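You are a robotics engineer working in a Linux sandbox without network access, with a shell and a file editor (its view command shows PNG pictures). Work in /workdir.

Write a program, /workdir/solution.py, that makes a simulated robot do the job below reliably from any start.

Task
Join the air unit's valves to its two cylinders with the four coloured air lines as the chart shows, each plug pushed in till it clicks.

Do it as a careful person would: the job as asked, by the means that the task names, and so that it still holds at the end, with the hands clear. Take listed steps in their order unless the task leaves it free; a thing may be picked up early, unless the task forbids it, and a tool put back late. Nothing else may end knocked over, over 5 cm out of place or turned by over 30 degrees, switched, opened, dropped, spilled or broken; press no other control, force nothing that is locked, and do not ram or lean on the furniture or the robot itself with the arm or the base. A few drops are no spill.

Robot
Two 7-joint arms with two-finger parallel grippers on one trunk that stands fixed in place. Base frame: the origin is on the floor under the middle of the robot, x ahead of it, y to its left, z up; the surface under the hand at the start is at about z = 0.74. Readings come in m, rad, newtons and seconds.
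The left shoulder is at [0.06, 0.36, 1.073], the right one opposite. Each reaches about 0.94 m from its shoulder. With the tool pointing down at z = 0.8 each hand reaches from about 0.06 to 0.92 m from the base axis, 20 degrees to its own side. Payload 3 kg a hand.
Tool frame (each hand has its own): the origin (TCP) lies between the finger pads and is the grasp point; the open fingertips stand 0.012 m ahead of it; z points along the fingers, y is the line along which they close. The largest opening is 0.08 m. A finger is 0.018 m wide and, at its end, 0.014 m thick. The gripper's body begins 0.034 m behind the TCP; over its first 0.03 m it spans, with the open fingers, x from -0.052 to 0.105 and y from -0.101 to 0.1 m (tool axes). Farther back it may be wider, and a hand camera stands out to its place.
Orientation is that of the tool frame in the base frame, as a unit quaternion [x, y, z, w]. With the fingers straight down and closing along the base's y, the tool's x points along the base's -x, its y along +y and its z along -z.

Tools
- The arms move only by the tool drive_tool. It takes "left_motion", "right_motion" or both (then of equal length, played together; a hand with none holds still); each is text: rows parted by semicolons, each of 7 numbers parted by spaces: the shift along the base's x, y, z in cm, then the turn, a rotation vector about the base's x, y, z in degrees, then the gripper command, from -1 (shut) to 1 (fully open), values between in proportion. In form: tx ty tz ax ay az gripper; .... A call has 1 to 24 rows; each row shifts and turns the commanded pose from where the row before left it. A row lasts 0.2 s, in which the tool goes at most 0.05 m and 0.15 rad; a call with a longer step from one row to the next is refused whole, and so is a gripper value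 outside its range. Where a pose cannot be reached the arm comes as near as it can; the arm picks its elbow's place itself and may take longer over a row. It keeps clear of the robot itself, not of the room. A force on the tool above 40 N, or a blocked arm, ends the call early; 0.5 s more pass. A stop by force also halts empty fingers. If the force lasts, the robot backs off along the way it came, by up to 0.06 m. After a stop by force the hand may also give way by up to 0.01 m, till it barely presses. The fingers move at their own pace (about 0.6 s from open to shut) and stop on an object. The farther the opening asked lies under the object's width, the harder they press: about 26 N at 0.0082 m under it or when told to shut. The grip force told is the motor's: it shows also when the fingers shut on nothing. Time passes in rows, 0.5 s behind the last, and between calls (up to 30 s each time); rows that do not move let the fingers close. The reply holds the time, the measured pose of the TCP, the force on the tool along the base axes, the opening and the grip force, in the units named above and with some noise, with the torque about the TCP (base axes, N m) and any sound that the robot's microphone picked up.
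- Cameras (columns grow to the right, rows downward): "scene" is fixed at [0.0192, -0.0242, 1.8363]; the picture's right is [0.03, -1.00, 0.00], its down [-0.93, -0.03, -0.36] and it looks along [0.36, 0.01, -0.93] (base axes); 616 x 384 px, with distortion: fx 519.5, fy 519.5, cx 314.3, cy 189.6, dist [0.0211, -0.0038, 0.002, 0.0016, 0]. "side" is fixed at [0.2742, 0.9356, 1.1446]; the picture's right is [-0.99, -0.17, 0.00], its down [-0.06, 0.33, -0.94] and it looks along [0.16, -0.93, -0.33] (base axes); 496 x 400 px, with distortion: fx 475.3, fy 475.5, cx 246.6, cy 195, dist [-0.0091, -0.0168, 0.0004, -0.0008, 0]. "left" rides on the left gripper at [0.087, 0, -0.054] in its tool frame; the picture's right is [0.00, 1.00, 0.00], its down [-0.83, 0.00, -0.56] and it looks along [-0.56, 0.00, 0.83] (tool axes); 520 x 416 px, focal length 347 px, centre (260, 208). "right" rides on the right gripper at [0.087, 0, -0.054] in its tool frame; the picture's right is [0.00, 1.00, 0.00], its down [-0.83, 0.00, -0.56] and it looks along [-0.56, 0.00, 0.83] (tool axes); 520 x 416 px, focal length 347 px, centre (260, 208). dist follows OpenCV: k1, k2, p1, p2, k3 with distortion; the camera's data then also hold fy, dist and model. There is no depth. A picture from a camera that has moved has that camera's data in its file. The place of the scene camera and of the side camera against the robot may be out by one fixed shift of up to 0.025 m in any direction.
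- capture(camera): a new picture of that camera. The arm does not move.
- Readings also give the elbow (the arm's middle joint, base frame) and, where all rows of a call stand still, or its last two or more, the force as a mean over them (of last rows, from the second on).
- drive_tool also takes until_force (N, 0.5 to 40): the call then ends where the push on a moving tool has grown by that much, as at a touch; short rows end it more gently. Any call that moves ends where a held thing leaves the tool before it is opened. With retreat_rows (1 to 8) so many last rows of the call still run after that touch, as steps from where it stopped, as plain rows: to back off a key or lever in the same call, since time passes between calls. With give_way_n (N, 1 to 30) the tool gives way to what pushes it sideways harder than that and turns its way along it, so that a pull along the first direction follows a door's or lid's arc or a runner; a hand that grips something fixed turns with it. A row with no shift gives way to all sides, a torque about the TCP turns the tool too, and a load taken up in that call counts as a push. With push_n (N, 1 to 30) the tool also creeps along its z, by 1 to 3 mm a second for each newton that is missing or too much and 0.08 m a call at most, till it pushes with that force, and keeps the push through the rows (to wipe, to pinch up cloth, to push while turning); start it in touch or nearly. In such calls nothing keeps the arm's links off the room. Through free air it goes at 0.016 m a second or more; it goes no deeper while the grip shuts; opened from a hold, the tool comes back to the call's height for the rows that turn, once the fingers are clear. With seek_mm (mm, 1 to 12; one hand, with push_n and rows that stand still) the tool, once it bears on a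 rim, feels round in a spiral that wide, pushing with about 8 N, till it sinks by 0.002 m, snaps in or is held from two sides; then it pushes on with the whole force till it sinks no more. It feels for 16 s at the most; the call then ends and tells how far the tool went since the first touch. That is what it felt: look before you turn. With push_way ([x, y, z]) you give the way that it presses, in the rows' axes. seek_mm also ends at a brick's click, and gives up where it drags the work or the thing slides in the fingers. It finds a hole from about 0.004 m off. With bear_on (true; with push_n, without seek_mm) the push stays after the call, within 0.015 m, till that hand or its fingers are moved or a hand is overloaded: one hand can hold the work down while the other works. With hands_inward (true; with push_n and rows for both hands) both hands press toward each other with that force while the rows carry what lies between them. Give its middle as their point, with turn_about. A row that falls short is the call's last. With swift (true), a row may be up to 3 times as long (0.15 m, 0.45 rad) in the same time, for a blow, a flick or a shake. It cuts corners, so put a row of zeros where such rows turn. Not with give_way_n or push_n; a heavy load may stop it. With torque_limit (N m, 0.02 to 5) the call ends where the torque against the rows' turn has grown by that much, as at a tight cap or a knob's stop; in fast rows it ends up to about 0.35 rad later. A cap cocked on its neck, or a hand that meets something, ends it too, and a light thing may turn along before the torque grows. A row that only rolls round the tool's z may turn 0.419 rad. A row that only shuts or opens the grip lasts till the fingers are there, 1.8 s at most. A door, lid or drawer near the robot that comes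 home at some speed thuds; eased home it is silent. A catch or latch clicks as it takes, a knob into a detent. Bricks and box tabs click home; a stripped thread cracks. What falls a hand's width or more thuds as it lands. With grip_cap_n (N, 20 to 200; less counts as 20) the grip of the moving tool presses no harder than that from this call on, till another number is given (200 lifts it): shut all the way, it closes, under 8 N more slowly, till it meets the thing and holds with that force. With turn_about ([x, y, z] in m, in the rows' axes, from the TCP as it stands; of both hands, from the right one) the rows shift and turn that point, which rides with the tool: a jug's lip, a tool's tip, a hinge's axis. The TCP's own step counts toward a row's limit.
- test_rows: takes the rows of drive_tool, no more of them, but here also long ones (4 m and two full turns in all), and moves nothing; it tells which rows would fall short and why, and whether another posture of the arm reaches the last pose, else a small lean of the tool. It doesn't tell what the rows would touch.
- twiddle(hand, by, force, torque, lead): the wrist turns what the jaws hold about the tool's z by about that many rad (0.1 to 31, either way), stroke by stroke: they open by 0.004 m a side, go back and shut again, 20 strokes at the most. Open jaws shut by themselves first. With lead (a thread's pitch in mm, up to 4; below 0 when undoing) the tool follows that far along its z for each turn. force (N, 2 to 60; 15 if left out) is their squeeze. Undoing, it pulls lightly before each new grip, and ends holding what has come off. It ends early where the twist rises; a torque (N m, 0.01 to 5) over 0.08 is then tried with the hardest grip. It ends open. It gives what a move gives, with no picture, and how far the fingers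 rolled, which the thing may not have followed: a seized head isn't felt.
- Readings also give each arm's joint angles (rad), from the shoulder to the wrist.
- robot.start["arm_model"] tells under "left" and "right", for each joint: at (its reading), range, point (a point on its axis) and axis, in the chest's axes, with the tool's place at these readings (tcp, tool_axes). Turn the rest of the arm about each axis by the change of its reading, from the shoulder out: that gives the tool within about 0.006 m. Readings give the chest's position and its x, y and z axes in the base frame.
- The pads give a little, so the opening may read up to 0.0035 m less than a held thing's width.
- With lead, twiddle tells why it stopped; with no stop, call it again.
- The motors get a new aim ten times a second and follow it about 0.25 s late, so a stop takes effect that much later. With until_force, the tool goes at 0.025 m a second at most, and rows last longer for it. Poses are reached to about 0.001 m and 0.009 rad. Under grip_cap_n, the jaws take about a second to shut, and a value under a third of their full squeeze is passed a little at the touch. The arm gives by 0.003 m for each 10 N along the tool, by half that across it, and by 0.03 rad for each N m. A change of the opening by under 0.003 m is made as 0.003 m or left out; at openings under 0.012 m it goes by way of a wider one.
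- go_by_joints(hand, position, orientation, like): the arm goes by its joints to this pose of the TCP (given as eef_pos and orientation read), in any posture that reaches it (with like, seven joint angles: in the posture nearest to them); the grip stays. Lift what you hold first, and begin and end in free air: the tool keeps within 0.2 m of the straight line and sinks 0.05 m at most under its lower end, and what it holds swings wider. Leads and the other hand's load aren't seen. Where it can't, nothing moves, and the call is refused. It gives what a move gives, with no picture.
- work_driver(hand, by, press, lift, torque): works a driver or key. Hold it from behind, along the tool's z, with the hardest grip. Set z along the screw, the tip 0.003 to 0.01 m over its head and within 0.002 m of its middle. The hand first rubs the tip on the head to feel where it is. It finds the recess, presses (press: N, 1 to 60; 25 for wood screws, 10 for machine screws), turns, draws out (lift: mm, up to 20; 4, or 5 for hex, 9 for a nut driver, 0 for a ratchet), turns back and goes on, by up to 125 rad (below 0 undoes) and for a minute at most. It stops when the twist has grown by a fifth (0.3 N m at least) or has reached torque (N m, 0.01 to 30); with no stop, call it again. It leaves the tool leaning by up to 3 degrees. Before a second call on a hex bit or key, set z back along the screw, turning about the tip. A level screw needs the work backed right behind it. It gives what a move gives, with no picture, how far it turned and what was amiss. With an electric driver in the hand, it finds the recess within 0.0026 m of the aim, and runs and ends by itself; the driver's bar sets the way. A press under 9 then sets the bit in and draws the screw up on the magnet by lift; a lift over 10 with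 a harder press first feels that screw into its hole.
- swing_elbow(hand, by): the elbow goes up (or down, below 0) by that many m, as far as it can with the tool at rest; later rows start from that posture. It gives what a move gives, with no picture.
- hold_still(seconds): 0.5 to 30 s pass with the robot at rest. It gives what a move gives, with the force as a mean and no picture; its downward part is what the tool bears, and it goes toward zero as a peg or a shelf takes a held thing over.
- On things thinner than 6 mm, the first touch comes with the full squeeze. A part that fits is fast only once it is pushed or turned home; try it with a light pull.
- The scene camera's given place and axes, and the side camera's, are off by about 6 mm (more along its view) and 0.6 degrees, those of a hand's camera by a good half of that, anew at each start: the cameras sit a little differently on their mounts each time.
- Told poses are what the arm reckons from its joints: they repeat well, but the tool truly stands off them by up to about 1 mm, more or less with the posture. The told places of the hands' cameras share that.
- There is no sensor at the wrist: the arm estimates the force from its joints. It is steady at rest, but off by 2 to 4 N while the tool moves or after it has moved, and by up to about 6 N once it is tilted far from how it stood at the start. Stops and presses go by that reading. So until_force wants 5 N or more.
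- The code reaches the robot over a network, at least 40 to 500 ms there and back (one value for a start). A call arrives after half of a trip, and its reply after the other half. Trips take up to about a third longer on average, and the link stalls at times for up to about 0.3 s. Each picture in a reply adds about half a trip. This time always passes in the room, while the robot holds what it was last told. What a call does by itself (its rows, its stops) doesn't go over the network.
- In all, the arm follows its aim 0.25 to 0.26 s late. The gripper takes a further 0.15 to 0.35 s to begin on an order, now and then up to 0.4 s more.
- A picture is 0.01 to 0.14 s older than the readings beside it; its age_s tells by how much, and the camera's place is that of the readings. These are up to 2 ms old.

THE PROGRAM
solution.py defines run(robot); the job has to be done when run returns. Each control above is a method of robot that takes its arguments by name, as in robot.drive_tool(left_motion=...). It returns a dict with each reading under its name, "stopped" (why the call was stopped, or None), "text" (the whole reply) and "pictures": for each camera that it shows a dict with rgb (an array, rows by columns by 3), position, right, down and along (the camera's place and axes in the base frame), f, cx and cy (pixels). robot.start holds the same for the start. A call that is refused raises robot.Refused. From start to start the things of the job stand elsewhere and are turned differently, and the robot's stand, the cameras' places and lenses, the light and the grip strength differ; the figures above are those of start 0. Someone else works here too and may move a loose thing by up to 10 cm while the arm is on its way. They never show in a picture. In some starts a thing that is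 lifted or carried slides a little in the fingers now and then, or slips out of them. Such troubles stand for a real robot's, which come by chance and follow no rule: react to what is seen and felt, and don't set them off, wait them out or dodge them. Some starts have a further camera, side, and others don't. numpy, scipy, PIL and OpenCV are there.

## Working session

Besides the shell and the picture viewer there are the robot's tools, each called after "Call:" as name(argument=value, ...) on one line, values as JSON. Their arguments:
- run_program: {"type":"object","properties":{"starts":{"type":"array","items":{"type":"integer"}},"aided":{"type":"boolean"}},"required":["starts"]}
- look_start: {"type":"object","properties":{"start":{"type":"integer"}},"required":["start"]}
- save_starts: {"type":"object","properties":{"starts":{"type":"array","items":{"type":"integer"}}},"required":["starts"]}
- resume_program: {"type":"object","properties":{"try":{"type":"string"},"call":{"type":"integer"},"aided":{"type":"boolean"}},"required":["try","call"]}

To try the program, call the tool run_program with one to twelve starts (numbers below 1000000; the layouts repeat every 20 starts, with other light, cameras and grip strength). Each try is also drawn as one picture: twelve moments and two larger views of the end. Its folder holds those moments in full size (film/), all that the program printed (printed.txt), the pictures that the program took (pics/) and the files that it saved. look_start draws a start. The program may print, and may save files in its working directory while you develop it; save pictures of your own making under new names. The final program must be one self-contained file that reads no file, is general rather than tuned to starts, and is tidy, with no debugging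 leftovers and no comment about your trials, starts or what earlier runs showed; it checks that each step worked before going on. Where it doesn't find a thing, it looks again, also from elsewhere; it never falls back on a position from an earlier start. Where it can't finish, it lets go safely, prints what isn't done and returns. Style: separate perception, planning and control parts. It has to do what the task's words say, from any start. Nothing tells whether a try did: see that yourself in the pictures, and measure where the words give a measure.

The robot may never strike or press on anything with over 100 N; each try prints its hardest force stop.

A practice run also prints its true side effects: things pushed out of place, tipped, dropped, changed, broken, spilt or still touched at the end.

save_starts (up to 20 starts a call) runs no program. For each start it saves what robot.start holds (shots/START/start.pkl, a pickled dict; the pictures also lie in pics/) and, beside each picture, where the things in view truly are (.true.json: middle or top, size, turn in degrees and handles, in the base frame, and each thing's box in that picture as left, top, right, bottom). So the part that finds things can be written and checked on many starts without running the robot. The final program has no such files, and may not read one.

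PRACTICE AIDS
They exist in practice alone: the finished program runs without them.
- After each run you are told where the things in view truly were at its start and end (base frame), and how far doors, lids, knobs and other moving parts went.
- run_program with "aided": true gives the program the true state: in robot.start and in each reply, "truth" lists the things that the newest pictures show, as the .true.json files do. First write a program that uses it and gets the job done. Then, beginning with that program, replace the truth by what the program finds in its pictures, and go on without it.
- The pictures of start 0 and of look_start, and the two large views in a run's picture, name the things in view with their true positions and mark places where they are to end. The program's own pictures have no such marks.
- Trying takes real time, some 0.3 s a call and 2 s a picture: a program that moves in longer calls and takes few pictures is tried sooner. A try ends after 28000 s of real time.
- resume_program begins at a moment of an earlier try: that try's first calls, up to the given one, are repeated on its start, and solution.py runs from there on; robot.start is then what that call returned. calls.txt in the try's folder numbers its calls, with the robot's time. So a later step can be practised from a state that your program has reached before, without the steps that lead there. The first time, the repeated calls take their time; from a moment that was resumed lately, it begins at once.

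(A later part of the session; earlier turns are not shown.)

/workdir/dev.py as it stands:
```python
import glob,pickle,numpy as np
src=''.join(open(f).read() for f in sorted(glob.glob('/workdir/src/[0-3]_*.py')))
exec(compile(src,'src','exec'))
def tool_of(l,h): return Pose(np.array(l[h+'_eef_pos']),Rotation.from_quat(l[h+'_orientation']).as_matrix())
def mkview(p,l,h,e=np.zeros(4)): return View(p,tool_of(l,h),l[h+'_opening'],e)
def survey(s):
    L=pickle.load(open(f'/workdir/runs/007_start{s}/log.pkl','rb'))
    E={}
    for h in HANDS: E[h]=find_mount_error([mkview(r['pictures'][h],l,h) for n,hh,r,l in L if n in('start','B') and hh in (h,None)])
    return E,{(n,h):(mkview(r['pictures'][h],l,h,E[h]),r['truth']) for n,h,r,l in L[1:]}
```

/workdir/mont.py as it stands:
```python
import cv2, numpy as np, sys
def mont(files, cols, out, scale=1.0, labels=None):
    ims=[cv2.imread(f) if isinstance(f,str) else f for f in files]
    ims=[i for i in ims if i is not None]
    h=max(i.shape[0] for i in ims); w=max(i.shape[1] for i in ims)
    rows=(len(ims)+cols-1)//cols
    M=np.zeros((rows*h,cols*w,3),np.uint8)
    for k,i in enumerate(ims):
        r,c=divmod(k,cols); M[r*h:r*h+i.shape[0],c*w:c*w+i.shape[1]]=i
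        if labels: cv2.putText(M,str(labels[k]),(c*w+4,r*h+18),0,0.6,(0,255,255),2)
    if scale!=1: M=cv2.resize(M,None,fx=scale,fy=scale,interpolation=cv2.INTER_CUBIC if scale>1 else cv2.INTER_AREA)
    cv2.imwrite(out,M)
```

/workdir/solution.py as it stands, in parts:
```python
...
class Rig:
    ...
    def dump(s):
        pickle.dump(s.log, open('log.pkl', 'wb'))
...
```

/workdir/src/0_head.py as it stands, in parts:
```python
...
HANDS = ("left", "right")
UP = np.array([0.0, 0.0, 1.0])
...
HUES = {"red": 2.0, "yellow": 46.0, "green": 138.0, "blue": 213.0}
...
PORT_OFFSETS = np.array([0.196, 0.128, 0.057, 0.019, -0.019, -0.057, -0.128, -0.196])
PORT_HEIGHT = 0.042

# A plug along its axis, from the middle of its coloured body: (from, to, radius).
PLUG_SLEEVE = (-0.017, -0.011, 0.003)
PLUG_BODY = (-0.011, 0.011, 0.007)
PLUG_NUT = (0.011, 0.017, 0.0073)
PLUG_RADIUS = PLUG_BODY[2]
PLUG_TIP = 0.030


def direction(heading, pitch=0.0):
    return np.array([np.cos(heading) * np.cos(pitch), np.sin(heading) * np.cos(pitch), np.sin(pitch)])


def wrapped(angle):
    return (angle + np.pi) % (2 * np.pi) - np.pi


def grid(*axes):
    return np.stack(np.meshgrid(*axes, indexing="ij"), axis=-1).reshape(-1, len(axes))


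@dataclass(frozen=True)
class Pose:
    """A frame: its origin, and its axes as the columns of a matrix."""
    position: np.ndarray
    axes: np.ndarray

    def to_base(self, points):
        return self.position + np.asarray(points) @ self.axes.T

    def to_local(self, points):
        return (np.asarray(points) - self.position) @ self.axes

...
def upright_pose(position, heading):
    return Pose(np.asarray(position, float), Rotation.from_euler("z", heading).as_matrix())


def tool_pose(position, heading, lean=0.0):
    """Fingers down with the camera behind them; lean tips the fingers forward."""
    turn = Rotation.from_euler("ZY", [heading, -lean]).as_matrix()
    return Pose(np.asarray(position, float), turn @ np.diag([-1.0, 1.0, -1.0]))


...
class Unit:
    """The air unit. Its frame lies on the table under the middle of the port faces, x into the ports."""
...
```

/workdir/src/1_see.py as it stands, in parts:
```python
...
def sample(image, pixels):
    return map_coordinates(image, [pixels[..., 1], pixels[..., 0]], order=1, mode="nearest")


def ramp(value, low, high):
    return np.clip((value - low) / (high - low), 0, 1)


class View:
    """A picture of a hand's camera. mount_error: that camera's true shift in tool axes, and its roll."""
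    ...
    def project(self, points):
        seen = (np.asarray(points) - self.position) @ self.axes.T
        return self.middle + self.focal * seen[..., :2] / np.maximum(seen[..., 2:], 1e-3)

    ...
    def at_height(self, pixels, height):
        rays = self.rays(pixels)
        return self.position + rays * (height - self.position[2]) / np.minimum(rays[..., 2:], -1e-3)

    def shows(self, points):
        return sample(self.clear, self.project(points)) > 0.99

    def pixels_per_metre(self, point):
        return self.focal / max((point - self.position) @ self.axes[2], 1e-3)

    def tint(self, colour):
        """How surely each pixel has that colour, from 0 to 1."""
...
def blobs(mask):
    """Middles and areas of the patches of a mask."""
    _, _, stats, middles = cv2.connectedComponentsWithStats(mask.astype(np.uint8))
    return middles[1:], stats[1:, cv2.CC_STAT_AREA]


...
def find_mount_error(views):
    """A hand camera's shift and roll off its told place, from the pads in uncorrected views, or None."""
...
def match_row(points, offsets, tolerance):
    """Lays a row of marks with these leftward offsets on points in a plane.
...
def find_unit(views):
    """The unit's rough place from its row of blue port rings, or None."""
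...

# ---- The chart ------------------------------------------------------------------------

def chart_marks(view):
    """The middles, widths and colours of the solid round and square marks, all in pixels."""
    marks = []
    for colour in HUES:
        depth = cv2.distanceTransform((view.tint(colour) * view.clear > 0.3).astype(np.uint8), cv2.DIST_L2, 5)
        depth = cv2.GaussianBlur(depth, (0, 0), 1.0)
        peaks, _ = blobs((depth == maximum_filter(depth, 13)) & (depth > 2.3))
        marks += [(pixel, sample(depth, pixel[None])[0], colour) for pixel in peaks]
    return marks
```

```bash
cd /workdir; python3 - <<'E'
s=open('src/0_head.py').read()
s=s.replace('''PORT_HEIGHT = 0.042
''','''PORT_HEIGHT = 0.042
VALVE_PORTS = (2, 3, 4, 5)

# The chart draws the same row of ports as coloured dots. Its sheet leans back; the outline is
# given from the point on the table under the middle of that row.
CHART_DOTS = 0.87 * PORT_OFFSETS
CHART_DOT_HEIGHT = 0.166
CHART_SHEET = np.array([[-0.09, -0.212, 0.0], [-0.09, 0.212, 0.0], [0.064, 0.212, 0.27], [0.064, -0.212, 0.27]])
''')
s=s.replace('''@dataclass(frozen=True)
class Plug:''','''@dataclass(frozen=True)
class Chart:
    """Where the chart stands, and for each colour the (valve port, cylinder port) that it asks for."""
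    frame: Pose
    lines: dict


@dataclass(frozen=True)
class Plug:''')
open('src/0_head.py','w').write(s)
s=open('src/1_see.py').read()
s=s[:s.index('# ---- The chart')]+'''# ---- The chart ------------------------------------------------------------------------

def read_chart(view, table):
    """The chart's place and its four connections, from the colours of its port dots, or None."""
    points, colours = [], []
    for colour in HUES:
        depth = cv2.distanceTransform((view.tint(colour) * view.clear > 0.3).astype(np.uint8), cv2.DIST_L2, 5)
        depth = cv2.GaussianBlur(depth, (0, 0), 1.0)
        for pixel in blobs((depth == maximum_filter(depth, 13)) & (depth > 1.8))[0]:
            point = view.at_height(pixel, table + CHART_DOT_HEIGHT)
            if 0.0032 < sample(depth, pixel[None])[0] / view.pixels_per_metre(point) < 0.008:
                points.append(point[:2])
                colours.append(colour)
    match = match_row(np.reshape(points, (-1, 2)), CHART_DOTS, 0.007)
    if match is None or match[0] < 7.05:
        return None
    _, middle, heading, dots = match
    lines = {}
    for colour in HUES:
        ports = [port for port, dot in enumerate(dots) if colours[dot] == colour]
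        if len(ports) != 2 or (ports[0] in VALVE_PORTS) == (ports[1] in VALVE_PORTS):
            return None
        lines[colour] = tuple(sorted(ports, key=lambda port: port not in VALVE_PORTS))
    return Chart(upright_pose([*middle, table], heading), lines)


# ---- The plugs ------------------------------------------------------------------------

def plug_frame(plug):
    side = direction(plug.heading + np.pi / 2)
    return Pose(plug.centre, np.column_stack([plug.axis, side, np.cross(plug.axis, side)]))


def plug_part_points(part):
    start, end, radius = part
    angles = np.linspace(0, 2 * np.pi, 20, endpoint=False)
    return np.array([[x, radius * np.cos(a), radius * np.sin(a)] for x in (start, end) for a in angles])


class PlugPicture:
    """The piece of a view around a plug, against which drawings of that plug are compared."""
    ZOOM = 3
    TUBE = (-0.023, PLUG_SLEEVE[0], 0.002)
    PARTS = [(plug_part_points(part), (part[0] + part[1]) / 2, coloured)
             for part, coloured in ((TUBE, 1), (PLUG_SLEEVE, 0), (PLUG_BODY, 1), (PLUG_NUT, 0))]

    def __init__(self, view, plug):
        self.view = view
        self.scale = min(1.0, 1600 / view.pixels_per_metre(plug.centre))
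        self.size = int(0.064 * view.pixels_per_metre(plug.centre) * self.scale)
        self.corner = view.project(plug.centre) - self.size / 2 / self.scale
        pixels = self.corner + grid(*[np.arange(self.size)] * 2).reshape(self.size, self.size, 2)[..., ::-1] / self.scale
        self.tint, self.clear = sample(view.tint(plug.colour), pixels), sample(view.clear, pixels)

    def drawing(self, plug):
        """How much of each pixel the plug's coloured parts would cover."""
        frame = plug_frame(plug)
        camera_along = frame.to_local(self.view.position)[0]
        canvas = np.zeros((self.size * self.ZOOM,) * 2, np.uint8)
        for points, _, coloured in sorted(self.PARTS, key=lambda part: -abs(part[1] - camera_along)):
            pixels = ((self.view.project(frame.to_base(points)) - self.corner) * self.scale + 0.5) * self.ZOOM - 0.5
            hull = cv2.convexHull(np.rint(np.clip(pixels, -1e4, 1e4) * 16).astype(np.int32))
            cv2.fillConvexPoly(canvas, hull, 255 * coloured, cv2.LINE_AA, 4)
        return cv2.resize(canvas, (self.size,) * 2, interpolation=cv2.INTER_AREA).astype(np.float32) / 255

    def likeness(self, plug):
        """Overlap of drawing and picture near the plug: 1 where they are the same, 0 where they don't meet."""
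        drawn = self.drawing(plug)
        near = np.minimum(4 * cv2.blur(drawn, (self.size // 14 * 2 + 1,) * 2), 1) * self.clear
        return (np.minimum(drawn, self.tint) * near).sum() / ((np.maximum(drawn, self.tint) * near).sum() + 1)


def fit_plug(plug, views, freedoms):
    """The plug moved to where it best matches the views, and its likeness there.

    Each freedom is a typical step: the shift of the centre, then the change of heading and of pitch.
    """
    pictures = [PlugPicture(view, plug) for view in views]
    freedoms = np.array(freedoms)

    def moved(amounts):
        change = amounts @ freedoms
        return Plug(plug.colour, plug.centre + change[:3], wrapped(plug.heading + change[3]), plug.pitch + change[4])

    def unlikeness(amounts):
        return -np.mean([picture.likeness(moved(amounts)) for picture in pictures])

    amounts = np.zeros(len(freedoms))
    for size in (1.0, -0.4):
        simplex = amounts + size * np.vstack([np.zeros(len(freedoms)), np.eye(len(freedoms))])
        fit = minimize(unlikeness, amounts, method="Nelder-Mead",
                       options={"initial_simplex": simplex, "xatol": 0.05, "fatol": 1e-3})
        amounts = fit.x
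    return moved(amounts), -fit.fun


LYING_FLAT = [[0.002, 0, 0, 0, 0], [0, 0.002, 0, 0, 0], [0, 0, 0, 0.2, 0]]
LYING_ANYHOW = LYING_FLAT + [[0, 0, 0.002, 0, 0], [0, 0, 0, 0, 0.15]]


def tail_evidence(view, plug):
    """How clearly a black sleeve and then a thin tube follow behind the plug's body, from 0 to 1."""
    frame = plug_frame(plug)
    sleeve = view.project(frame.to_base(grid(np.linspace(-0.017, -0.011, 7), [-0.001, 0, 0.001], [0.001])))
    body = view.project(frame.to_base(grid([-0.005, 0, 0.005], [-0.002, 0.002], [0.004])))
    value = np.ascontiguousarray(view.hsv[..., 2])
    dark = ramp(np.percentile(sample(value, sleeve), 15) / max(np.median(sample(value, body)), 0.05), 0.9, 0.6)
    behind = view.project(frame.to_base(grid(np.linspace(-0.036, -0.02, 5), np.linspace(-0.01, 0.01, 21), [0.0])))
    tube = ramp(sample(view.tint(plug.colour), behind).reshape(5, -1).max(1), 0.1, 0.5).mean()
    return (dark + tube) / 2


def hidden_by_chart(view, chart, point):
    outline = view.project(chart.frame.to_base(CHART_SHEET)).astype(np.float32)
    behind = (chart.frame.to_local(point) - CHART_SHEET[0])[0] > 0
    return behind and cv2.pointPolygonTest(outline, tuple(map(float, view.project(point))), False) >= 0


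def find_plugs(view, colour, height, chart):
    """The plugs of that colour whose axes lie at about that height, the likeliest first."""
    depth = cv2.distanceTransform((view.tint(colour) * view.clear > 0.5).astype(np.uint8), cv2.DIST_L2, 5)
    depth = cv2.GaussianBlur(depth, (0, 0), 1.0)
    found = []
    for pixel in blobs((depth == maximum_filter(depth, 7)) & (depth > 2.0))[0]:
        centre = view.at_height(pixel, height)
        radius = sample(depth, pixel[None])[0] / view.pixels_per_metre(centre)
        if not 0.004 < radius < 0.011 or np.linalg.norm(centre - view.position) > 0.8:
            continue
        if hidden_by_chart(view, chart, centre) or any(np.linalg.norm(centre - p.centre) < 0.009 for _, p in found):
            continue
        guesses = [Plug(colour, centre, heading) for heading in np.linspace(-np.pi, np.pi, 24, endpoint=False)]
        picture = PlugPicture(view, guesses[0])
        guess = max(guesses, key=lambda g: picture.likeness(g) + 0.15 * tail_evidence(view, g))
        if picture.likeness(guess) < 0.45:
            continue
        fits = [fit_plug(g, [view], LYING_FLAT) for g in (guess, replace(guess, heading=guess.heading + np.pi))]
        plug, likeness = max(fits, key=lambda fit: fit[1] + 0.3 * tail_evidence(view, fit[0]))
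        evidence = tail_evidence(view, plug)
        whole = view.shows(plug.centre + np.outer([-0.02, 0.012], plug.axis)).all()
        if whole and likeness > 0.65 and evidence > 0.6:
            found.append((likeness + 0.3 * evidence, plug))
    return [plug for _, plug in sorted(found, key=lambda item: -item[0])]


'''
open('src/1_see.py','w').write(s)
E
cat > t5.py <<'E'
from dev import *
import time,json,sys
T=json.load(open('v/truth.json'))
err={}
for s in range(20,32):
    E,V=survey(s); ch=read_chart(V['chart','left'][0],0.74)
    print(s,ch.frame.position.round(3),round(np.degrees(ch.frame.heading)),ch.lines if s==20 else list(ch.lines.values()))
    tr={(t['name'],tuple(np.round(t['centre'],2))):t for _,x in V.values() for t in x if 'plug' in t['name']}
    for key,(v,_) in V.items():
        t0=time.time()
        for c in HUES:
            P=find_plugs(v,c,0.747,ch); tt=[]
            for t in tr.values():
                if c in t['name']:
                    a=np.radians(t['yaw']+90); tt.append(Plug(c,np.array(t['centre'])-0.0065*direction(a),a))
            for p in P:
                m=[q for q in tt if np.linalg.norm(q.centre-p.centre)<0.015]
                L=PlugPicture(v,p).likeness(p); ev=tail_evidence(v,p)
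                if not m: print('   FALSE',key,c,p.centre.round(3),v.project(p.centre).round(),round(L,2),round(ev,2))
                else:
                    d=plug_frame(m[0]).to_local(p.centre)*1000; e=np.degrees(wrapped(p.heading-m[0].heading))
                    err.setdefault(key[0],[]).append([d[0],d[1],e,L,ev])
                    if abs(e)>15: print('   ANG',key,c,e,L,ev)
            for q in tt:
                if v.shows(q.centre+np.outer([-0.025,0.02],q.axis)).all() and not any(np.linalg.norm(q.centre-p.centre)<0.015 for p in P):
                    p,L=fit_plug(q,[v],LYING_FLAT); print('   MISS',key,c,v.project(q.centre).round(),round(L,2),round(tail_evidence(v,p),2))
    print('  t',round(time.time()-t0,1))
for k,e in err.items(): print(k,len(e)); print(np.percentile(e,[0,5,50,95,100],axis=0).round(2).T)
E
time python3 t5.py
```

```text
20 [ 0.689 -0.048  0.74 ] -10 {'red': (3, 0), 'yellow': (4, 7), 'green': (5, 6), 'blue': (2, 1)}
  t 0.2
21 [0.787 0.026 0.74 ] -12 [(3, 0), (4, 7), (5, 6), (2, 1)]
  t 0.2
22 [ 0.76  -0.067  0.74 ] 9 [(3, 0), (4, 7), (5, 6), (2, 1)]
  t 0.1
23 [0.867 0.063 0.74 ] -16 [(3, 0), (4, 7), (5, 6), (2, 1)]
  t 0.2
24 [0.888 0.023 0.74 ] -6 [(3, 0), (4, 7), (5, 6), (2, 1)]
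  t 0.3
25 [0.755 0.12  0.74 ] -3 [(3, 0), (4, 7), (5, 6), (2, 1)]
  t 0.4
26 [ 0.889 -0.008  0.74 ] -8 [(3, 0), (4, 7), (5, 6), (2, 1)]
  t 0.2
27 [0.848 0.115 0.74 ] 1 [(3, 0), (4, 7), (5, 6), (2, 1)]
  t 0.1
28 [ 0.791 -0.075  0.74 ] 1 [(3, 0), (4, 7), (5, 6), (2, 1)]
  t 0.3
29 [ 0.732 -0.097  0.74 ] -6 [(3, 0), (4, 7), (5, 6), (2, 1)]
  t 0.2
30 [ 0.824 -0.105  0.74 ] -1 [(3, 0), (4, 7), (5, 6), (2, 1)]
  t 0.2
31 [0.82  0.015 0.74 ] 4 [(3, 0), (4, 7), (5, 6), (2, 1)]
  t 0.3
B 96
[[-4.79 -3.61 -0.98  2.64  3.41]
 [-2.64 -1.99 -0.54  2.54  3.07]
 [-3.14 -1.66 -0.22  1.2   1.87]
 [ 0.67  0.7   0.78  0.83  0.87]
 [ 0.92  1.    1.    1.    1.  ]]
C 41
[[-2.51 -2.26 -0.61  1.16  2.03]
 [-1.73 -1.68 -0.51  1.73  2.02]
 [-1.2  -0.9  -0.18  0.76  1.46]
 [ 0.75  0.76  0.81  0.87  0.91]
 [ 1.    1.    1.    1.    1.  ]]
D 54
[[-2.63 -2.26 -0.2   1.58  2.67]
 [-1.43 -1.24 -0.25  1.6   2.08]
 [-2.26 -1.14  0.02  1.08  1.99]
 [ 0.76  0.77  0.83  0.89  0.9 ]
 [ 0.8   1.    1.    1.    1.  ]]
chart 28
[[-4.29 -3.92 -0.79  2.81  3.51]
 [-4.05 -3.34 -0.74  1.63  2.15]
 [-1.41 -0.7   0.22  3.27 11.89]
 [ 0.72  0.73  0.79  0.84  0.85]
 [ 0.92  0.98  1.    1.    1.  ]]
real	0m33.100s
user	0m31.456s
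sys	0m1.958s
```

```bash
cd /workdir; sed -i "s/^                    if abs(e)>15/                    if key[0] in 'CD': print(key,c,v.project(p.centre).round(),d.round(1),(p.centre-m[0].centre).round(4)*1000,round(np.degrees(p.heading)))\n                    if abs(e)>15/; s/range(20,32)/range(20,26)/" t5.py; python3 t5.py | head -70
```

```text
20 [ 0.689 -0.048  0.74 ] -10 {'red': (3, 0), 'yellow': (4, 7), 'green': (5, 6), 'blue': (2, 1)}
('C', 'right') blue [298. 220.] [-0.6 -0.5  0. ] [-0.4 -0.7  0. ] 19
('C', 'right') blue [252. 232.] [-0.8 -1.1  0. ] [-0.4 -1.3  0. ] 18
('D', 'left') red [479. 266.] [0.3 0.3 0. ] [0.4 0.1 0. ] -34
('D', 'left') yellow [465. 119.] [ 0.6 -0.3  0. ] [ 0.7 -0.2  0. ] 10
('D', 'left') yellow [400. 130.] [ 0.2 -0.6  0. ] [ 0.3 -0.5  0. ] 10
('D', 'right') blue [111. 242.] [-1.  -0.4  0. ] [-0.8 -0.7  0. ] 18
('D', 'right') blue [ 66. 254.] [-1.1 -1.   0. ] [-0.7 -1.3  0. ] 19
  t 0.2
21 [0.787 0.026 0.74 ] -12 [(3, 0), (4, 7), (5, 6), (2, 1)]
('C', 'right') green [193.  34.] [-0.8  0.2  0. ] [-0.9 -0.1  0. ] 20
('C', 'right') green [136.  59.] [-1.4  0.4  0. ] [-1.4 -0.2  0. ] 21
('C', 'right') blue [263. 255.] [-1.2 -1.2  0. ] [-1.7 -0.2  0. ] -35
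('C', 'right') blue [297. 273.] [-1.3 -1.3  0. ] [-1.9 -0.3  0. ] -35
('D', 'left') red [436. 320.] [-0.1 -1.4  0. ] [-0.1 -1.4  0. ] 2
('D', 'left') yellow [463. 152.] [ 0.6 -1.3  0. ] [ 0.4 -1.4  0. ] -9
('D', 'left') yellow [402. 144.] [ 0.4 -0.8  0. ] [ 0.3 -0.8  0. ] -8
('D', 'right') blue [ 88. 276.] [-1.5 -0.6  0. ] [-1.6  0.4  0. ] -36
('D', 'right') blue [133. 295.] [-1.4 -0.7  0. ] [-1.6  0.3  0. ] -35
  t 0.1
22 [ 0.76  -0.067  0.74 ] 9 [(3, 0), (4, 7), (5, 6), (2, 1)]
('D', 'left') red [385. 243.] [-1.1 -1.   0. ] [-1.3 -0.7  0. ] -15
('D', 'left') red [432. 253.] [-1.3 -1.4  0. ] [-1.6 -1.   0. ] -14
('D', 'left') yellow [260. 122.] [-0.2 -0.3  0. ] [-0.3 -0.2  0. ] -28
('D', 'left') yellow [314. 149.] [-0.  -0.4  0. ] [-0.2 -0.3  0. ] -28
  t 0.1
23 [0.867 0.063 0.74 ] -16 [(3, 0), (4, 7), (5, 6), (2, 1)]
('C', 'right') green [287. 195.] [-1.6 -0.6  0. ] [-1.5 -0.9  0. ] 9
('C', 'right') green [237. 201.] [-2.3 -1.   0. ] [-2.1 -1.3  0. ] 9
('C', 'right') blue [376. 314.] [-2.  -1.7  0. ] [-1.8 -2.   0. ] 8
('C', 'right') blue [337. 318.] [-2.5 -1.7  0. ] [-2.2 -2.1  0. ] 8
('D', 'left') red [446. 341.] [2.7 0.4 0. ] [2.3 1.4 0. ] 24
('D', 'left') red [490. 330.] [2.1 1.2 0. ] [1.5 1.9 0. ] 25
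('D', 'left') yellow [372. 142.] [0.3 0.5 0. ] [0.2 0.6 0. ] 10
('D', 'left') yellow [309. 151.] [0.5 0.2 0. ] [0.5 0.3 0. ] 9
('D', 'right') green [ 90. 217.] [-2.2  0.1  0. ] [-2.2 -0.2  0. ] 9
('D', 'right') green [ 39. 224.] [-2.6 -0.1  0. ] [-2.6 -0.5  0. ] 8
('D', 'right') blue [233. 339.] [-2.3 -0.7  0. ] [-2.2 -1.1  0. ] 8
  t 0.2
24 [0.888 0.023 0.74 ] -6 [(3, 0), (4, 7), (5, 6), (2, 1)]
('C', 'right') green [278. 193.] [-0.1 -0.6  0. ] [ 0.  -0.6  0. ] 13
('C', 'right') green [228. 202.] [-0.6 -0.3  0. ] [-0.5 -0.4  0. ] 13
('C', 'right') blue [373. 312.] [ 2.  -0.1  0. ] [ 1.8 -0.9  0. ] -21
('C', 'right') blue [338. 302.] [ 1.9 -0.9  0. ] [ 1.5 -1.5  0. ] -21
('D', 'left') red [414. 337.] [ 0.5 -0.2  0. ] [0.5 0.1 0. ] 28
('D', 'left') yellow [483. 182.] [ 0.8 -0.7  0. ] [ 0.3 -1.   0. ] -32
('D', 'left') yellow [442. 155.] [ 0.5 -0.3  0. ] [ 0.3 -0.5  0. ] -32
('D', 'right') green [ 27. 220.] [-1.  -0.2  0. ] [-1.  -0.4  0. ] 14
('D', 'right') green [ 77. 210.] [-1.1 -0.4  0. ] [-1.  -0.6  0. ] 15
('D', 'right') blue [228. 333.] [ 1.4 -0.7  0. ] [ 1.1 -1.2  0. ] -22
  t 0.3
25 [0.755 0.12  0.74 ] -3 [(3, 0), (4, 7), (5, 6), (2, 1)]
('C', 'right') green [358. 238.] [-2.  -1.2  0. ] [-1.4 -1.9  0. ] 24
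('C', 'right') green [315. 252.] [-2.3 -1.1  0. ] [-1.6 -1.9  0. ] 24
('C', 'right') blue [455. 256.] [-0.7 -1.4  0. ] [-0.7 -1.4  0. ] -4
('C', 'right') blue [498. 257.] [-0.5 -1.7  0. ] [-0.6 -1.7  0. ] -4
('D', 'right') green [187. 261.] [-2.2 -0.8  0. ] [-1.7 -1.7  0. ] 23
('D', 'right') green [146. 276.] [-2.5 -1.1  0. ] [-1.8 -2.   0. ] 23
('D', 'right') blue [300. 281.] [-0.5 -1.   0. ] [-0.6 -1.   0. ] -4
('D', 'right') blue [347. 282.] [-0.5 -1.2  0. ] [-0.5 -1.2  0. ] -4
  t 0.4
B 48
[[-4.79 -3.76 -1.24  2.6   3.41]
 [-2.64 -2.26 -0.99  1.16  1.53]
 [-3.14 -1.24 -0.17  0.95  1.09]
 [ 0.67  0.7   0.78  0.83  0.87]
 [ 0.92  1.    1.    1.    1.  ]]
C 18
[[-2.51 -2.31 -1.04  1.92  2.03]
 [-1.73 -1.71 -1.02  0.26  0.35]
```

```bash
cd /workdir; cat > t6.py <<'E'
from dev import *
from mont import mont
L=pickle.load(open('runs/003_start0/log.pkl','rb'))
e=find_mount_error([mkview(r['pictures'][h],l,h) for n,h,r,l in L[4:6]+L[13:]]); print(e)
V=[mkview(r['pictures'][h],l,h,e) for n,h,r,l in L]
u=Unit(upright_pose([0.4428,-0.0104,0.74],0))
B=[(-0.03,0.075,-0.245,0.245,0.004),(0.009,0.045,0.117,0.139,0.057),(0.009,0.045,0.185,0.207,0.057),(0.02,0.036,0.207,0.24,0.038),(0.009,0.06,-0.08,0.08,0.056),(0.024,0.046,-0.075,0.07,0.08)]
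ims=[]
for k in (1,3,11,12,13,0):
    v=V[k]; im=cv2.resize((np.clip(v.rgb,0,1)**0.7*255).astype(np.uint8)[...,::-1],None,fx=1.5,fy=1.5)
    for x0,x1,y0,y1,z in B:
        p=v.project(u.frame.to_base([[x0,y0,z],[x1,y0,z],[x1,y1,z],[x0,y1,z]]))*1.5
        cv2.polylines(im,[np.rint(p).astype(np.int32)],True,(0,0,255),1)
    ims.append(im)
mont(ims,2,'v/a.png')
E
python3 t6.py
```

```text
[ 0.00119022  0.00278158 -0.00487774 -0.0026795 ]
```

View /workdir/v/a.png

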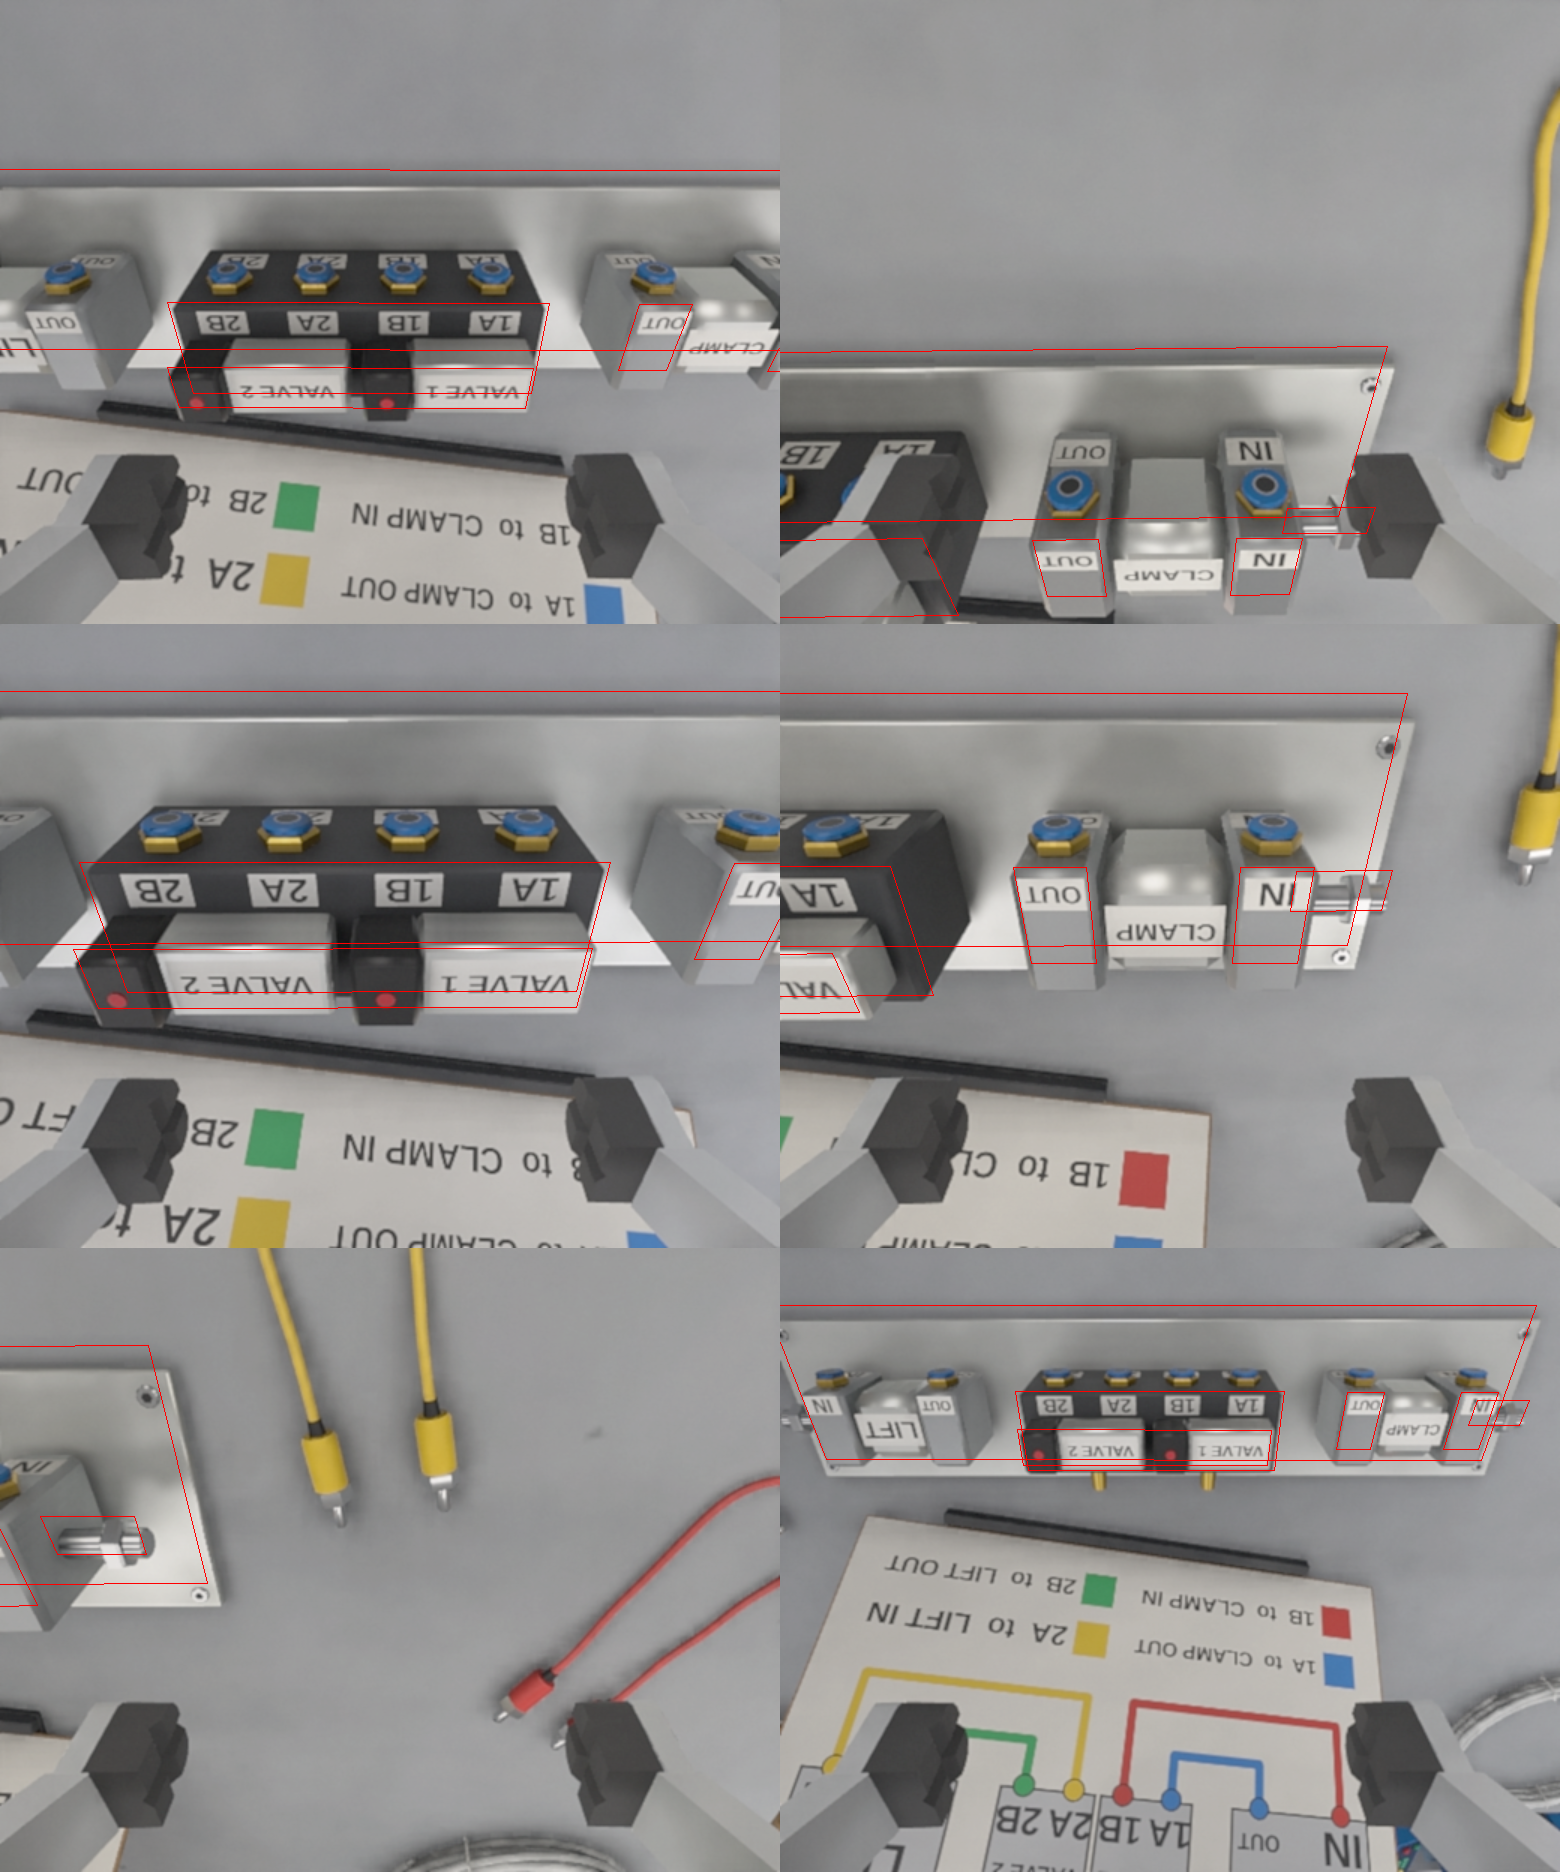

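```bash
cd /workdir; cat > t7.py <<'E'
from dev import *
L=pickle.load(open('runs/003_start0/log.pkl','rb'))
e=find_mount_error([mkview(r['pictures'][h],l,h) for n,h,r,l in L[4:6]+L[13:]])
V=[mkview(r['pictures'][h],l,h,e) for n,h,r,l in L]
u=Unit(upright_pose([0.4428,-0.0104,0.74],0))
obs=[]
for k in (0,1,9,10,11):
    v=V[k]; m,a=blobs(v.tint('red')>0.5)
    for p in m[a>8]:
        q=u.frame.to_local(v.at_height(p,0.82))
        if abs(q[0]-0.04)<0.02 and abs(q[1]+0.065)<0.02: obs.append((v,p)); print(k,p,q)
r=least_squares(lambda x:np.ravel([v.project(u.frame.to_base(x))-p for v,p in obs]),[0.04,-0.06,0.08]); print(r.x,r.fun)
E
python3 t7.py; python3 - <<'E'
import pickle,numpy as np
d=pickle.load(open('/workdir/shots/0/start.pkl','rb')); print(d.keys()); 
for j in d['arm_model']['left']['joints'] if 'joints' in d['arm_model']['left'] else d['arm_model']['left'].items(): print(j)
E
cat runs/005_start0/printed.txt | cut -c1-260 | tail -32
```

```text
0 [171.96721311 137.78688525] [ 0.03933719 -0.06540696  0.08      ]
1 [130.80952381 268.39285714] [ 0.04324849 -0.06730781  0.08      ]
9 [400.45783133 407.45783133] [ 0.05112889 -0.05824911  0.08      ]
10 [432.25531915 251.62411348] [ 0.04272339 -0.05909067  0.08      ]
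11 [ 77.77941176 250.64705882] [ 0.04266181 -0.06837612  0.08      ]
[ 0.03658786 -0.06366742  0.08695867] [-0.12443663  0.16490474  0.15694177  0.09907532  0.19760641 -0.15317698
 -0.06745347 -0.05190273 -0.14283248  0.02614322]
dict_keys(['stopped', 'text', 'time', 'left_eef_pos', 'left_orientation', 'left_contact_force', 'left_wrist_torque', 'left_opening', 'left_finger_force', 'left_joint angles', 'left_elbow', 'right_eef_pos', 'right_orientation', 'right_contact_force', 'right_wrist_torque', 'right_opening', 'right_finger_force', 'right_joint angles', 'right_elbow', 'chest position', 'chest axes', 'pictures', 'arm_model'])
('at', [0.13823, 0.00035, 0.05463, 2.09928, -0.00052, 1.04249, 0.19216])
('range', [[-2.86234, 2.86234], [-1.72788, 1.72788], [-2.86234, 2.86234], [0.10472, 3.03687], [-2.86234, 2.86234], [-0.57596, 3.12414], [-3.64774, 2.07694]])
('point', [[0.06, 0.36, 0.0], [0.06, 0.36, 0.0], [0.0601, 0.36, 0.316], [0.1411, 0.3442, 0.316], [0.5073, 0.2726, 0.1935], [0.5073, 0.2726, 0.1935], [0.5936, 0.2558, 0.0864]])
('axis', [[0.0, 0.0, -1.0], [0.1378, 0.9905, 0.0], [-0.0003, 0.0, -1.0], [0.1917, 0.9815, 0.0], [-0.8474, 0.1655, 0.5045], [0.192, 0.9814, 0.0004], [0.0005, -0.0005, 1.0]])
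('slides', [False, False, False, False, False, False, False])
('tcp', [0.5936, 0.2558, -0.0136])
('tool_axes', [[-1.0, 0.0009, 0.0005], [0.0009, 1.0, 0.0005], [-0.0005, 0.0005, -1.0]])
left joints allow a turn about the tool's z of: [5.236, -1.92]
chest position: [-0.0001, -0.0, 1.0732]
chest axes: [[1.0, 0.0, 0.0], [0.0, 1.0, 0.0], [0.0, 0.0, 1.0]]
stopped in row 7 (left hand): the force on the tool changed by as much as was asked; the commanded pose now lies on the row's line, as far along as the tool got
time: 43.6
left_eef_pos: [0.4241, -0.0305, 0.7897]
left_orientation: [-0.002, 1.0, 0.004, -0.012]
left_contact_force: [-1.5, 0.9, 0.4]
left_mean force: [-8.05, -0.13, 1.26]
left_wrist_torque: [0.01, -0.1, 0.03]
left_opening: 0.0128
left_finger_force: 26.0
left_joint angles: [1.932, 0.984, -1.093, 2.142, 1.229, 0.925, 0.063]
left_elbow: [0.0279, 0.068, 1.216]
right_eef_pos: [0.3799, -0.1893, 0.83]
right_orientation: [-0.682, 0.684, 0.182, 0.184]
right_contact_force: [-0.9, -0.8, 1.6]
right_mean force: [-0.89, -1.09, 1.85]
right_wrist_torque: [-0.37, -0.3, 0.14]
right_opening: 0.08
right_finger_force: 0.0
right_joint angles: [0.049, 0.056, 0.4, 2.779, 1.435, 0.449, -2.485]
right_elbow: [0.152, -0.3231, 1.384]
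left joints allow a turn about the tool's z of: [5.236, -1.92]
the left tool went since the first touch: [0.0124, -0.0016, 0.0059]
chest position: [-0.0001, -0.0, 1.0732]
chest axes: [[1.0, 0.0, 0.0], [0.0, 1.0, 0.0], [0.0, 0.0, 1.0]]
heard: snap
stopped in row 3 (left hand): it sank and bears again, or is held from two sides; the commanded pose is now the measured one
move left aim None at [ 0.4241 -0.0305  0.7897] F [-0.1  0.6  0.7] open 0.0258 0.1 None [] t 45.9
move left aim [ 0.4241 -0.0305  0.8697] at [ 0.4251 -0.0308  0.8698] F [ 2.  -0.5 -0.4] open 0.0258 0.0 None [] t 47.1
move left aim [0.3451 0.0192 0.9898] at [0.3441 0.0197 0.9892] F [ 0.5 -2.2  1.1] open 0.0258 0.0 None [] t 48.9
```

```bash
cd /workdir; cat > src/3_act.py <<'E'
# ======================================================================================
# Control
# ======================================================================================

class Setback(Exception):
    """A step did not work; the message says what was seen or felt."""


def turn_between(start, end):
    return Rotation.from_matrix(end.axes @ start.axes.T).as_rotvec()


def steps_between(start, end, speed):
    """Equal (shift, turn) steps of one row each; the turn goes the short way round."""
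    shift, turn = end.position - start.position, turn_between(start, end)
    count = int(np.ceil(max(np.linalg.norm(shift) / (speed * Arms.ROW_SECONDS), np.linalg.norm(turn) / 0.13, 1)))
    return [np.r_[shift, turn] / count] * count


class Arms:
    """Both arms with their grippers and cameras."""
    ROW_SECONDS = 0.2
    ROWS_PER_CALL = 24
    FULL_OPENING = 0.08

    def __init__(self, robot):
        self.robot = robot
        self.reading = robot.start
        self.asked_opening = {hand: self.FULL_OPENING for hand in HANDS}
        self.mount_error = {hand: np.zeros(4) for hand in HANDS}

    def pose(self, hand):
        return Pose(np.array(self.reading[f"{hand}_eef_pos"]),
                    Rotation.from_quat(self.reading[f"{hand}_orientation"]).as_matrix())

    def opening(self, hand):
        return self.reading[f"{hand}_opening"]

    def snapshot(self, hand):
        """A new picture with the readings that belong to it."""
        return self.robot.capture(camera=hand)["pictures"][hand], self.pose(hand), self.opening(hand)

    def look(self, hand):
        return View(*self.snapshot(hand), self.mount_error[hand])

    def drive(self, steps, **options):
        """Plays each hand's steps, all hands together. Returns why that ended early, or None."""
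        count = max(map(len, steps.values()))
        for first in range(0, count, self.ROWS_PER_CALL):
            motions = {}
            for hand, own in steps.items():
                rows = (own + [np.zeros(6)] * count)[first:min(first + self.ROWS_PER_CALL, count)]
                grip = 2 * self.asked_opening[hand] / self.FULL_OPENING - 1
                motions[f"{hand}_motion"] = "; ".join(
                    " ".join(f"{value:.4f}" for value in (*row[:3] * 100, *np.degrees(row[3:]), grip)) for row in rows)
            self.reading = self.robot.drive_tool(**motions, **options)
            if self.reading["stopped"]:
                return self.reading["stopped"]
        return None

    def follow(self, routes, speed=0.22, settle=0, **options):
        """Takes each hand through its poses. Returns why that ended early, or None."""
        steps = {}
        for hand, route in routes.items():
            legs = zip([self.pose(hand), *route], route)
            steps[hand] = [step for leg in legs for step in steps_between(*leg, speed)] + [np.zeros(6)] * settle
        return self.drive(steps, **options)

    def go(self, hand, *route, **options):
        """Like follow, for one hand that has to arrive."""
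        stopped = self.follow({hand: route}, **options)
        miss = np.linalg.norm(self.pose(hand).position - route[-1].position)
        if stopped or miss > 0.008:
            raise Setback(f"the {hand} hand ended {miss:.3f} m short ({stopped or 'out of reach'})")

    def set_opening(self, hand, opening):
        self.asked_opening[hand] = opening
        self.drive({hand: [np.zeros(6)] * 3})


E
cat > expA.py <<'E'

import pickle, json
LEAN = np.radians(6)
def run(robot):
    arms = Arms(robot)
    snaps = {h: [(robot.start['pictures'][h], arms.pose(h), arms.opening(h))] for h in HANDS}
    arms.follow({'left': [tool_pose([0.33, 0.30, 1.10], 0)], 'right': [tool_pose([0.33, -0.30, 1.10], 0)]}, settle=1)
    for h in HANDS:
        snaps[h].append(arms.snapshot(h))
        arms.mount_error[h] = find_mount_error([View(*s, np.zeros(4)) for s in snaps[h]])
    views = [View(*snaps[h][-1], arms.mount_error[h]) for h in HANDS]
    unit = find_unit(views)
    unit = Unit(upright_pose([*unit.frame.position[:2], 0.74], 0))
    chart = Chart(upright_pose([2, 0, 0.74], 0), {})
    plugs = {c: [p for v in views for p in find_plugs(v, c, 0.747, chart)] for c in HUES}
    F = unit.frame
    out = dict(unit=F.position.tolist(), plugs={c: [(p.centre.tolist(), p.heading) for p in P] for c, P in plugs.items()}, land=[])
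    pickle.dump(out, open('out.pkl', 'wb'))
    opts = []
    for c, h, s, port in (('yellow', 'left', -1, 4), ('blue', 'right', 1, 2)):
        if len(plugs[c]) >= 2:
            p = max(plugs[c], key=lambda p: -s * p.centre[1])
            q = F.to_local(p.centre); opts.append((abs(q[1]) - min(q[0], 0), c, h, s, port, p))
    _, c, h, s, port, p = max(opts, key=lambda o: o[0])
    o = 'right' if h == 'left' else 'left'
    arms.asked_opening[h] = 0.03
    arms.follow({h: [tool_pose(p.centre + 0.09 * UP, p.heading, LEAN)], o: [tool_pose([0.35, 0.55 * s, 1.1], 0)]}, settle=1)
    p2 = min(find_plugs(arms.look(h), c, 0.747, chart), key=lambda q: np.linalg.norm(q.centre - p.centre))
    g = p2.centre - 0.002 * p2.axis
    arms.go(h, tool_pose(g + 0.03 * UP, p2.heading, LEAN))
    r = arms.follow({h: [tool_pose(g - 0.002 * UP, p2.heading, LEAN)]}, speed=0.012, until_force=6)
    print('touch', arms.pose(h).position, r, arms.reading[h + '_contact_force'])
    arms.go(h, tool_pose(g + 0.0068 * UP, p2.heading, LEAN)); arms.look(h)
    arms.set_opening(h, 0); print('open', arms.opening(h)); arms.look(h)
    def tr(tag):
        r = robot.capture(camera='scene'); T = [t for t in r['truth'] if t['name'] == c + ' tube plug']
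        T.sort(key=lambda t: -np.linalg.norm(np.array(t['centre']) - arms.pose(h).position))
        if not T: print(tag, 'none'); return
        t = T[0]; q = F.to_local(t['centre']) - [0, PORT_OFFSETS[port], 0]; a = F.to_local(arms.pose(h).position) - [0, PORT_OFFSETS[port], 0]
        rec = (tag, (a * [1, s, 1]).round(3).tolist(), (q * [1, s, 1]).round(3).tolist(), round(s * np.degrees(wrapped(np.radians(t['yaw'] + 90)))), t['tilt'], len(T))
        out['land'].append(rec); pickle.dump(out, open('out.pkl', 'wb'))
    def at(x, y, z, hd=0): return tool_pose(F.to_base([x, PORT_OFFSETS[port] + s * y, z]), s * np.radians(hd), LEAN)
    here = arms.pose(h).position
    arms.go(h, tool_pose([here[0], here[1], 1.11], 0, LEAN), speed=0.15)
    V = {
     'a': [at(-0.05, 0.08, 0.31), at(-0.11, 0.04, 0.2), at(-0.11, 0.0, 0.08)],
     'b': [at(-0.05, 0.10, 0.31), at(-0.08, 0.0, 0.15), at(-0.06, 0.0, 0.07)],
     'c': [at(-0.05, 0.08, 0.31), at(-0.05, 0.0, 0.07)],
     'd': [at(-0.10, 0.08, 0.31), at(-0.10, 0.0, 0.07)],
     'e': [at(-0.03, 0.08, 0.31), at(-0.13, 0.06, 0.22), at(-0.13, 0.0, 0.10)],
     'f': [at(-0.07, 0.06, 0.31, -25), at(-0.12, 0.0, 0.1, -25)],
    }
    for k, route in V.items():
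        top = replace(route[0], position=route[0].position + 0.06 * UP)
        if k != 'a':
            here = arms.pose(h).position
            arms.go(h, tool_pose([here[0] - 0.03, here[1], 0.9], 0, LEAN), tool_pose([here[0] - 0.03, here[1], 1.11], 0, LEAN))
        arms.go(h, top, speed=0.15, settle=3)
        if k in 'af': tr('hang')
        arms.go(h, *route, at(-0.05, 0, 0.07), at(-0.037, 0, 0.05), speed=0.12)
        tr(k)
        if arms.opening(h) < 0.005: print('lost'); break
E
cat src/0_head.py src/1_see.py src/3_act.py expA.py > solution.py
```

```text
(no output)
```

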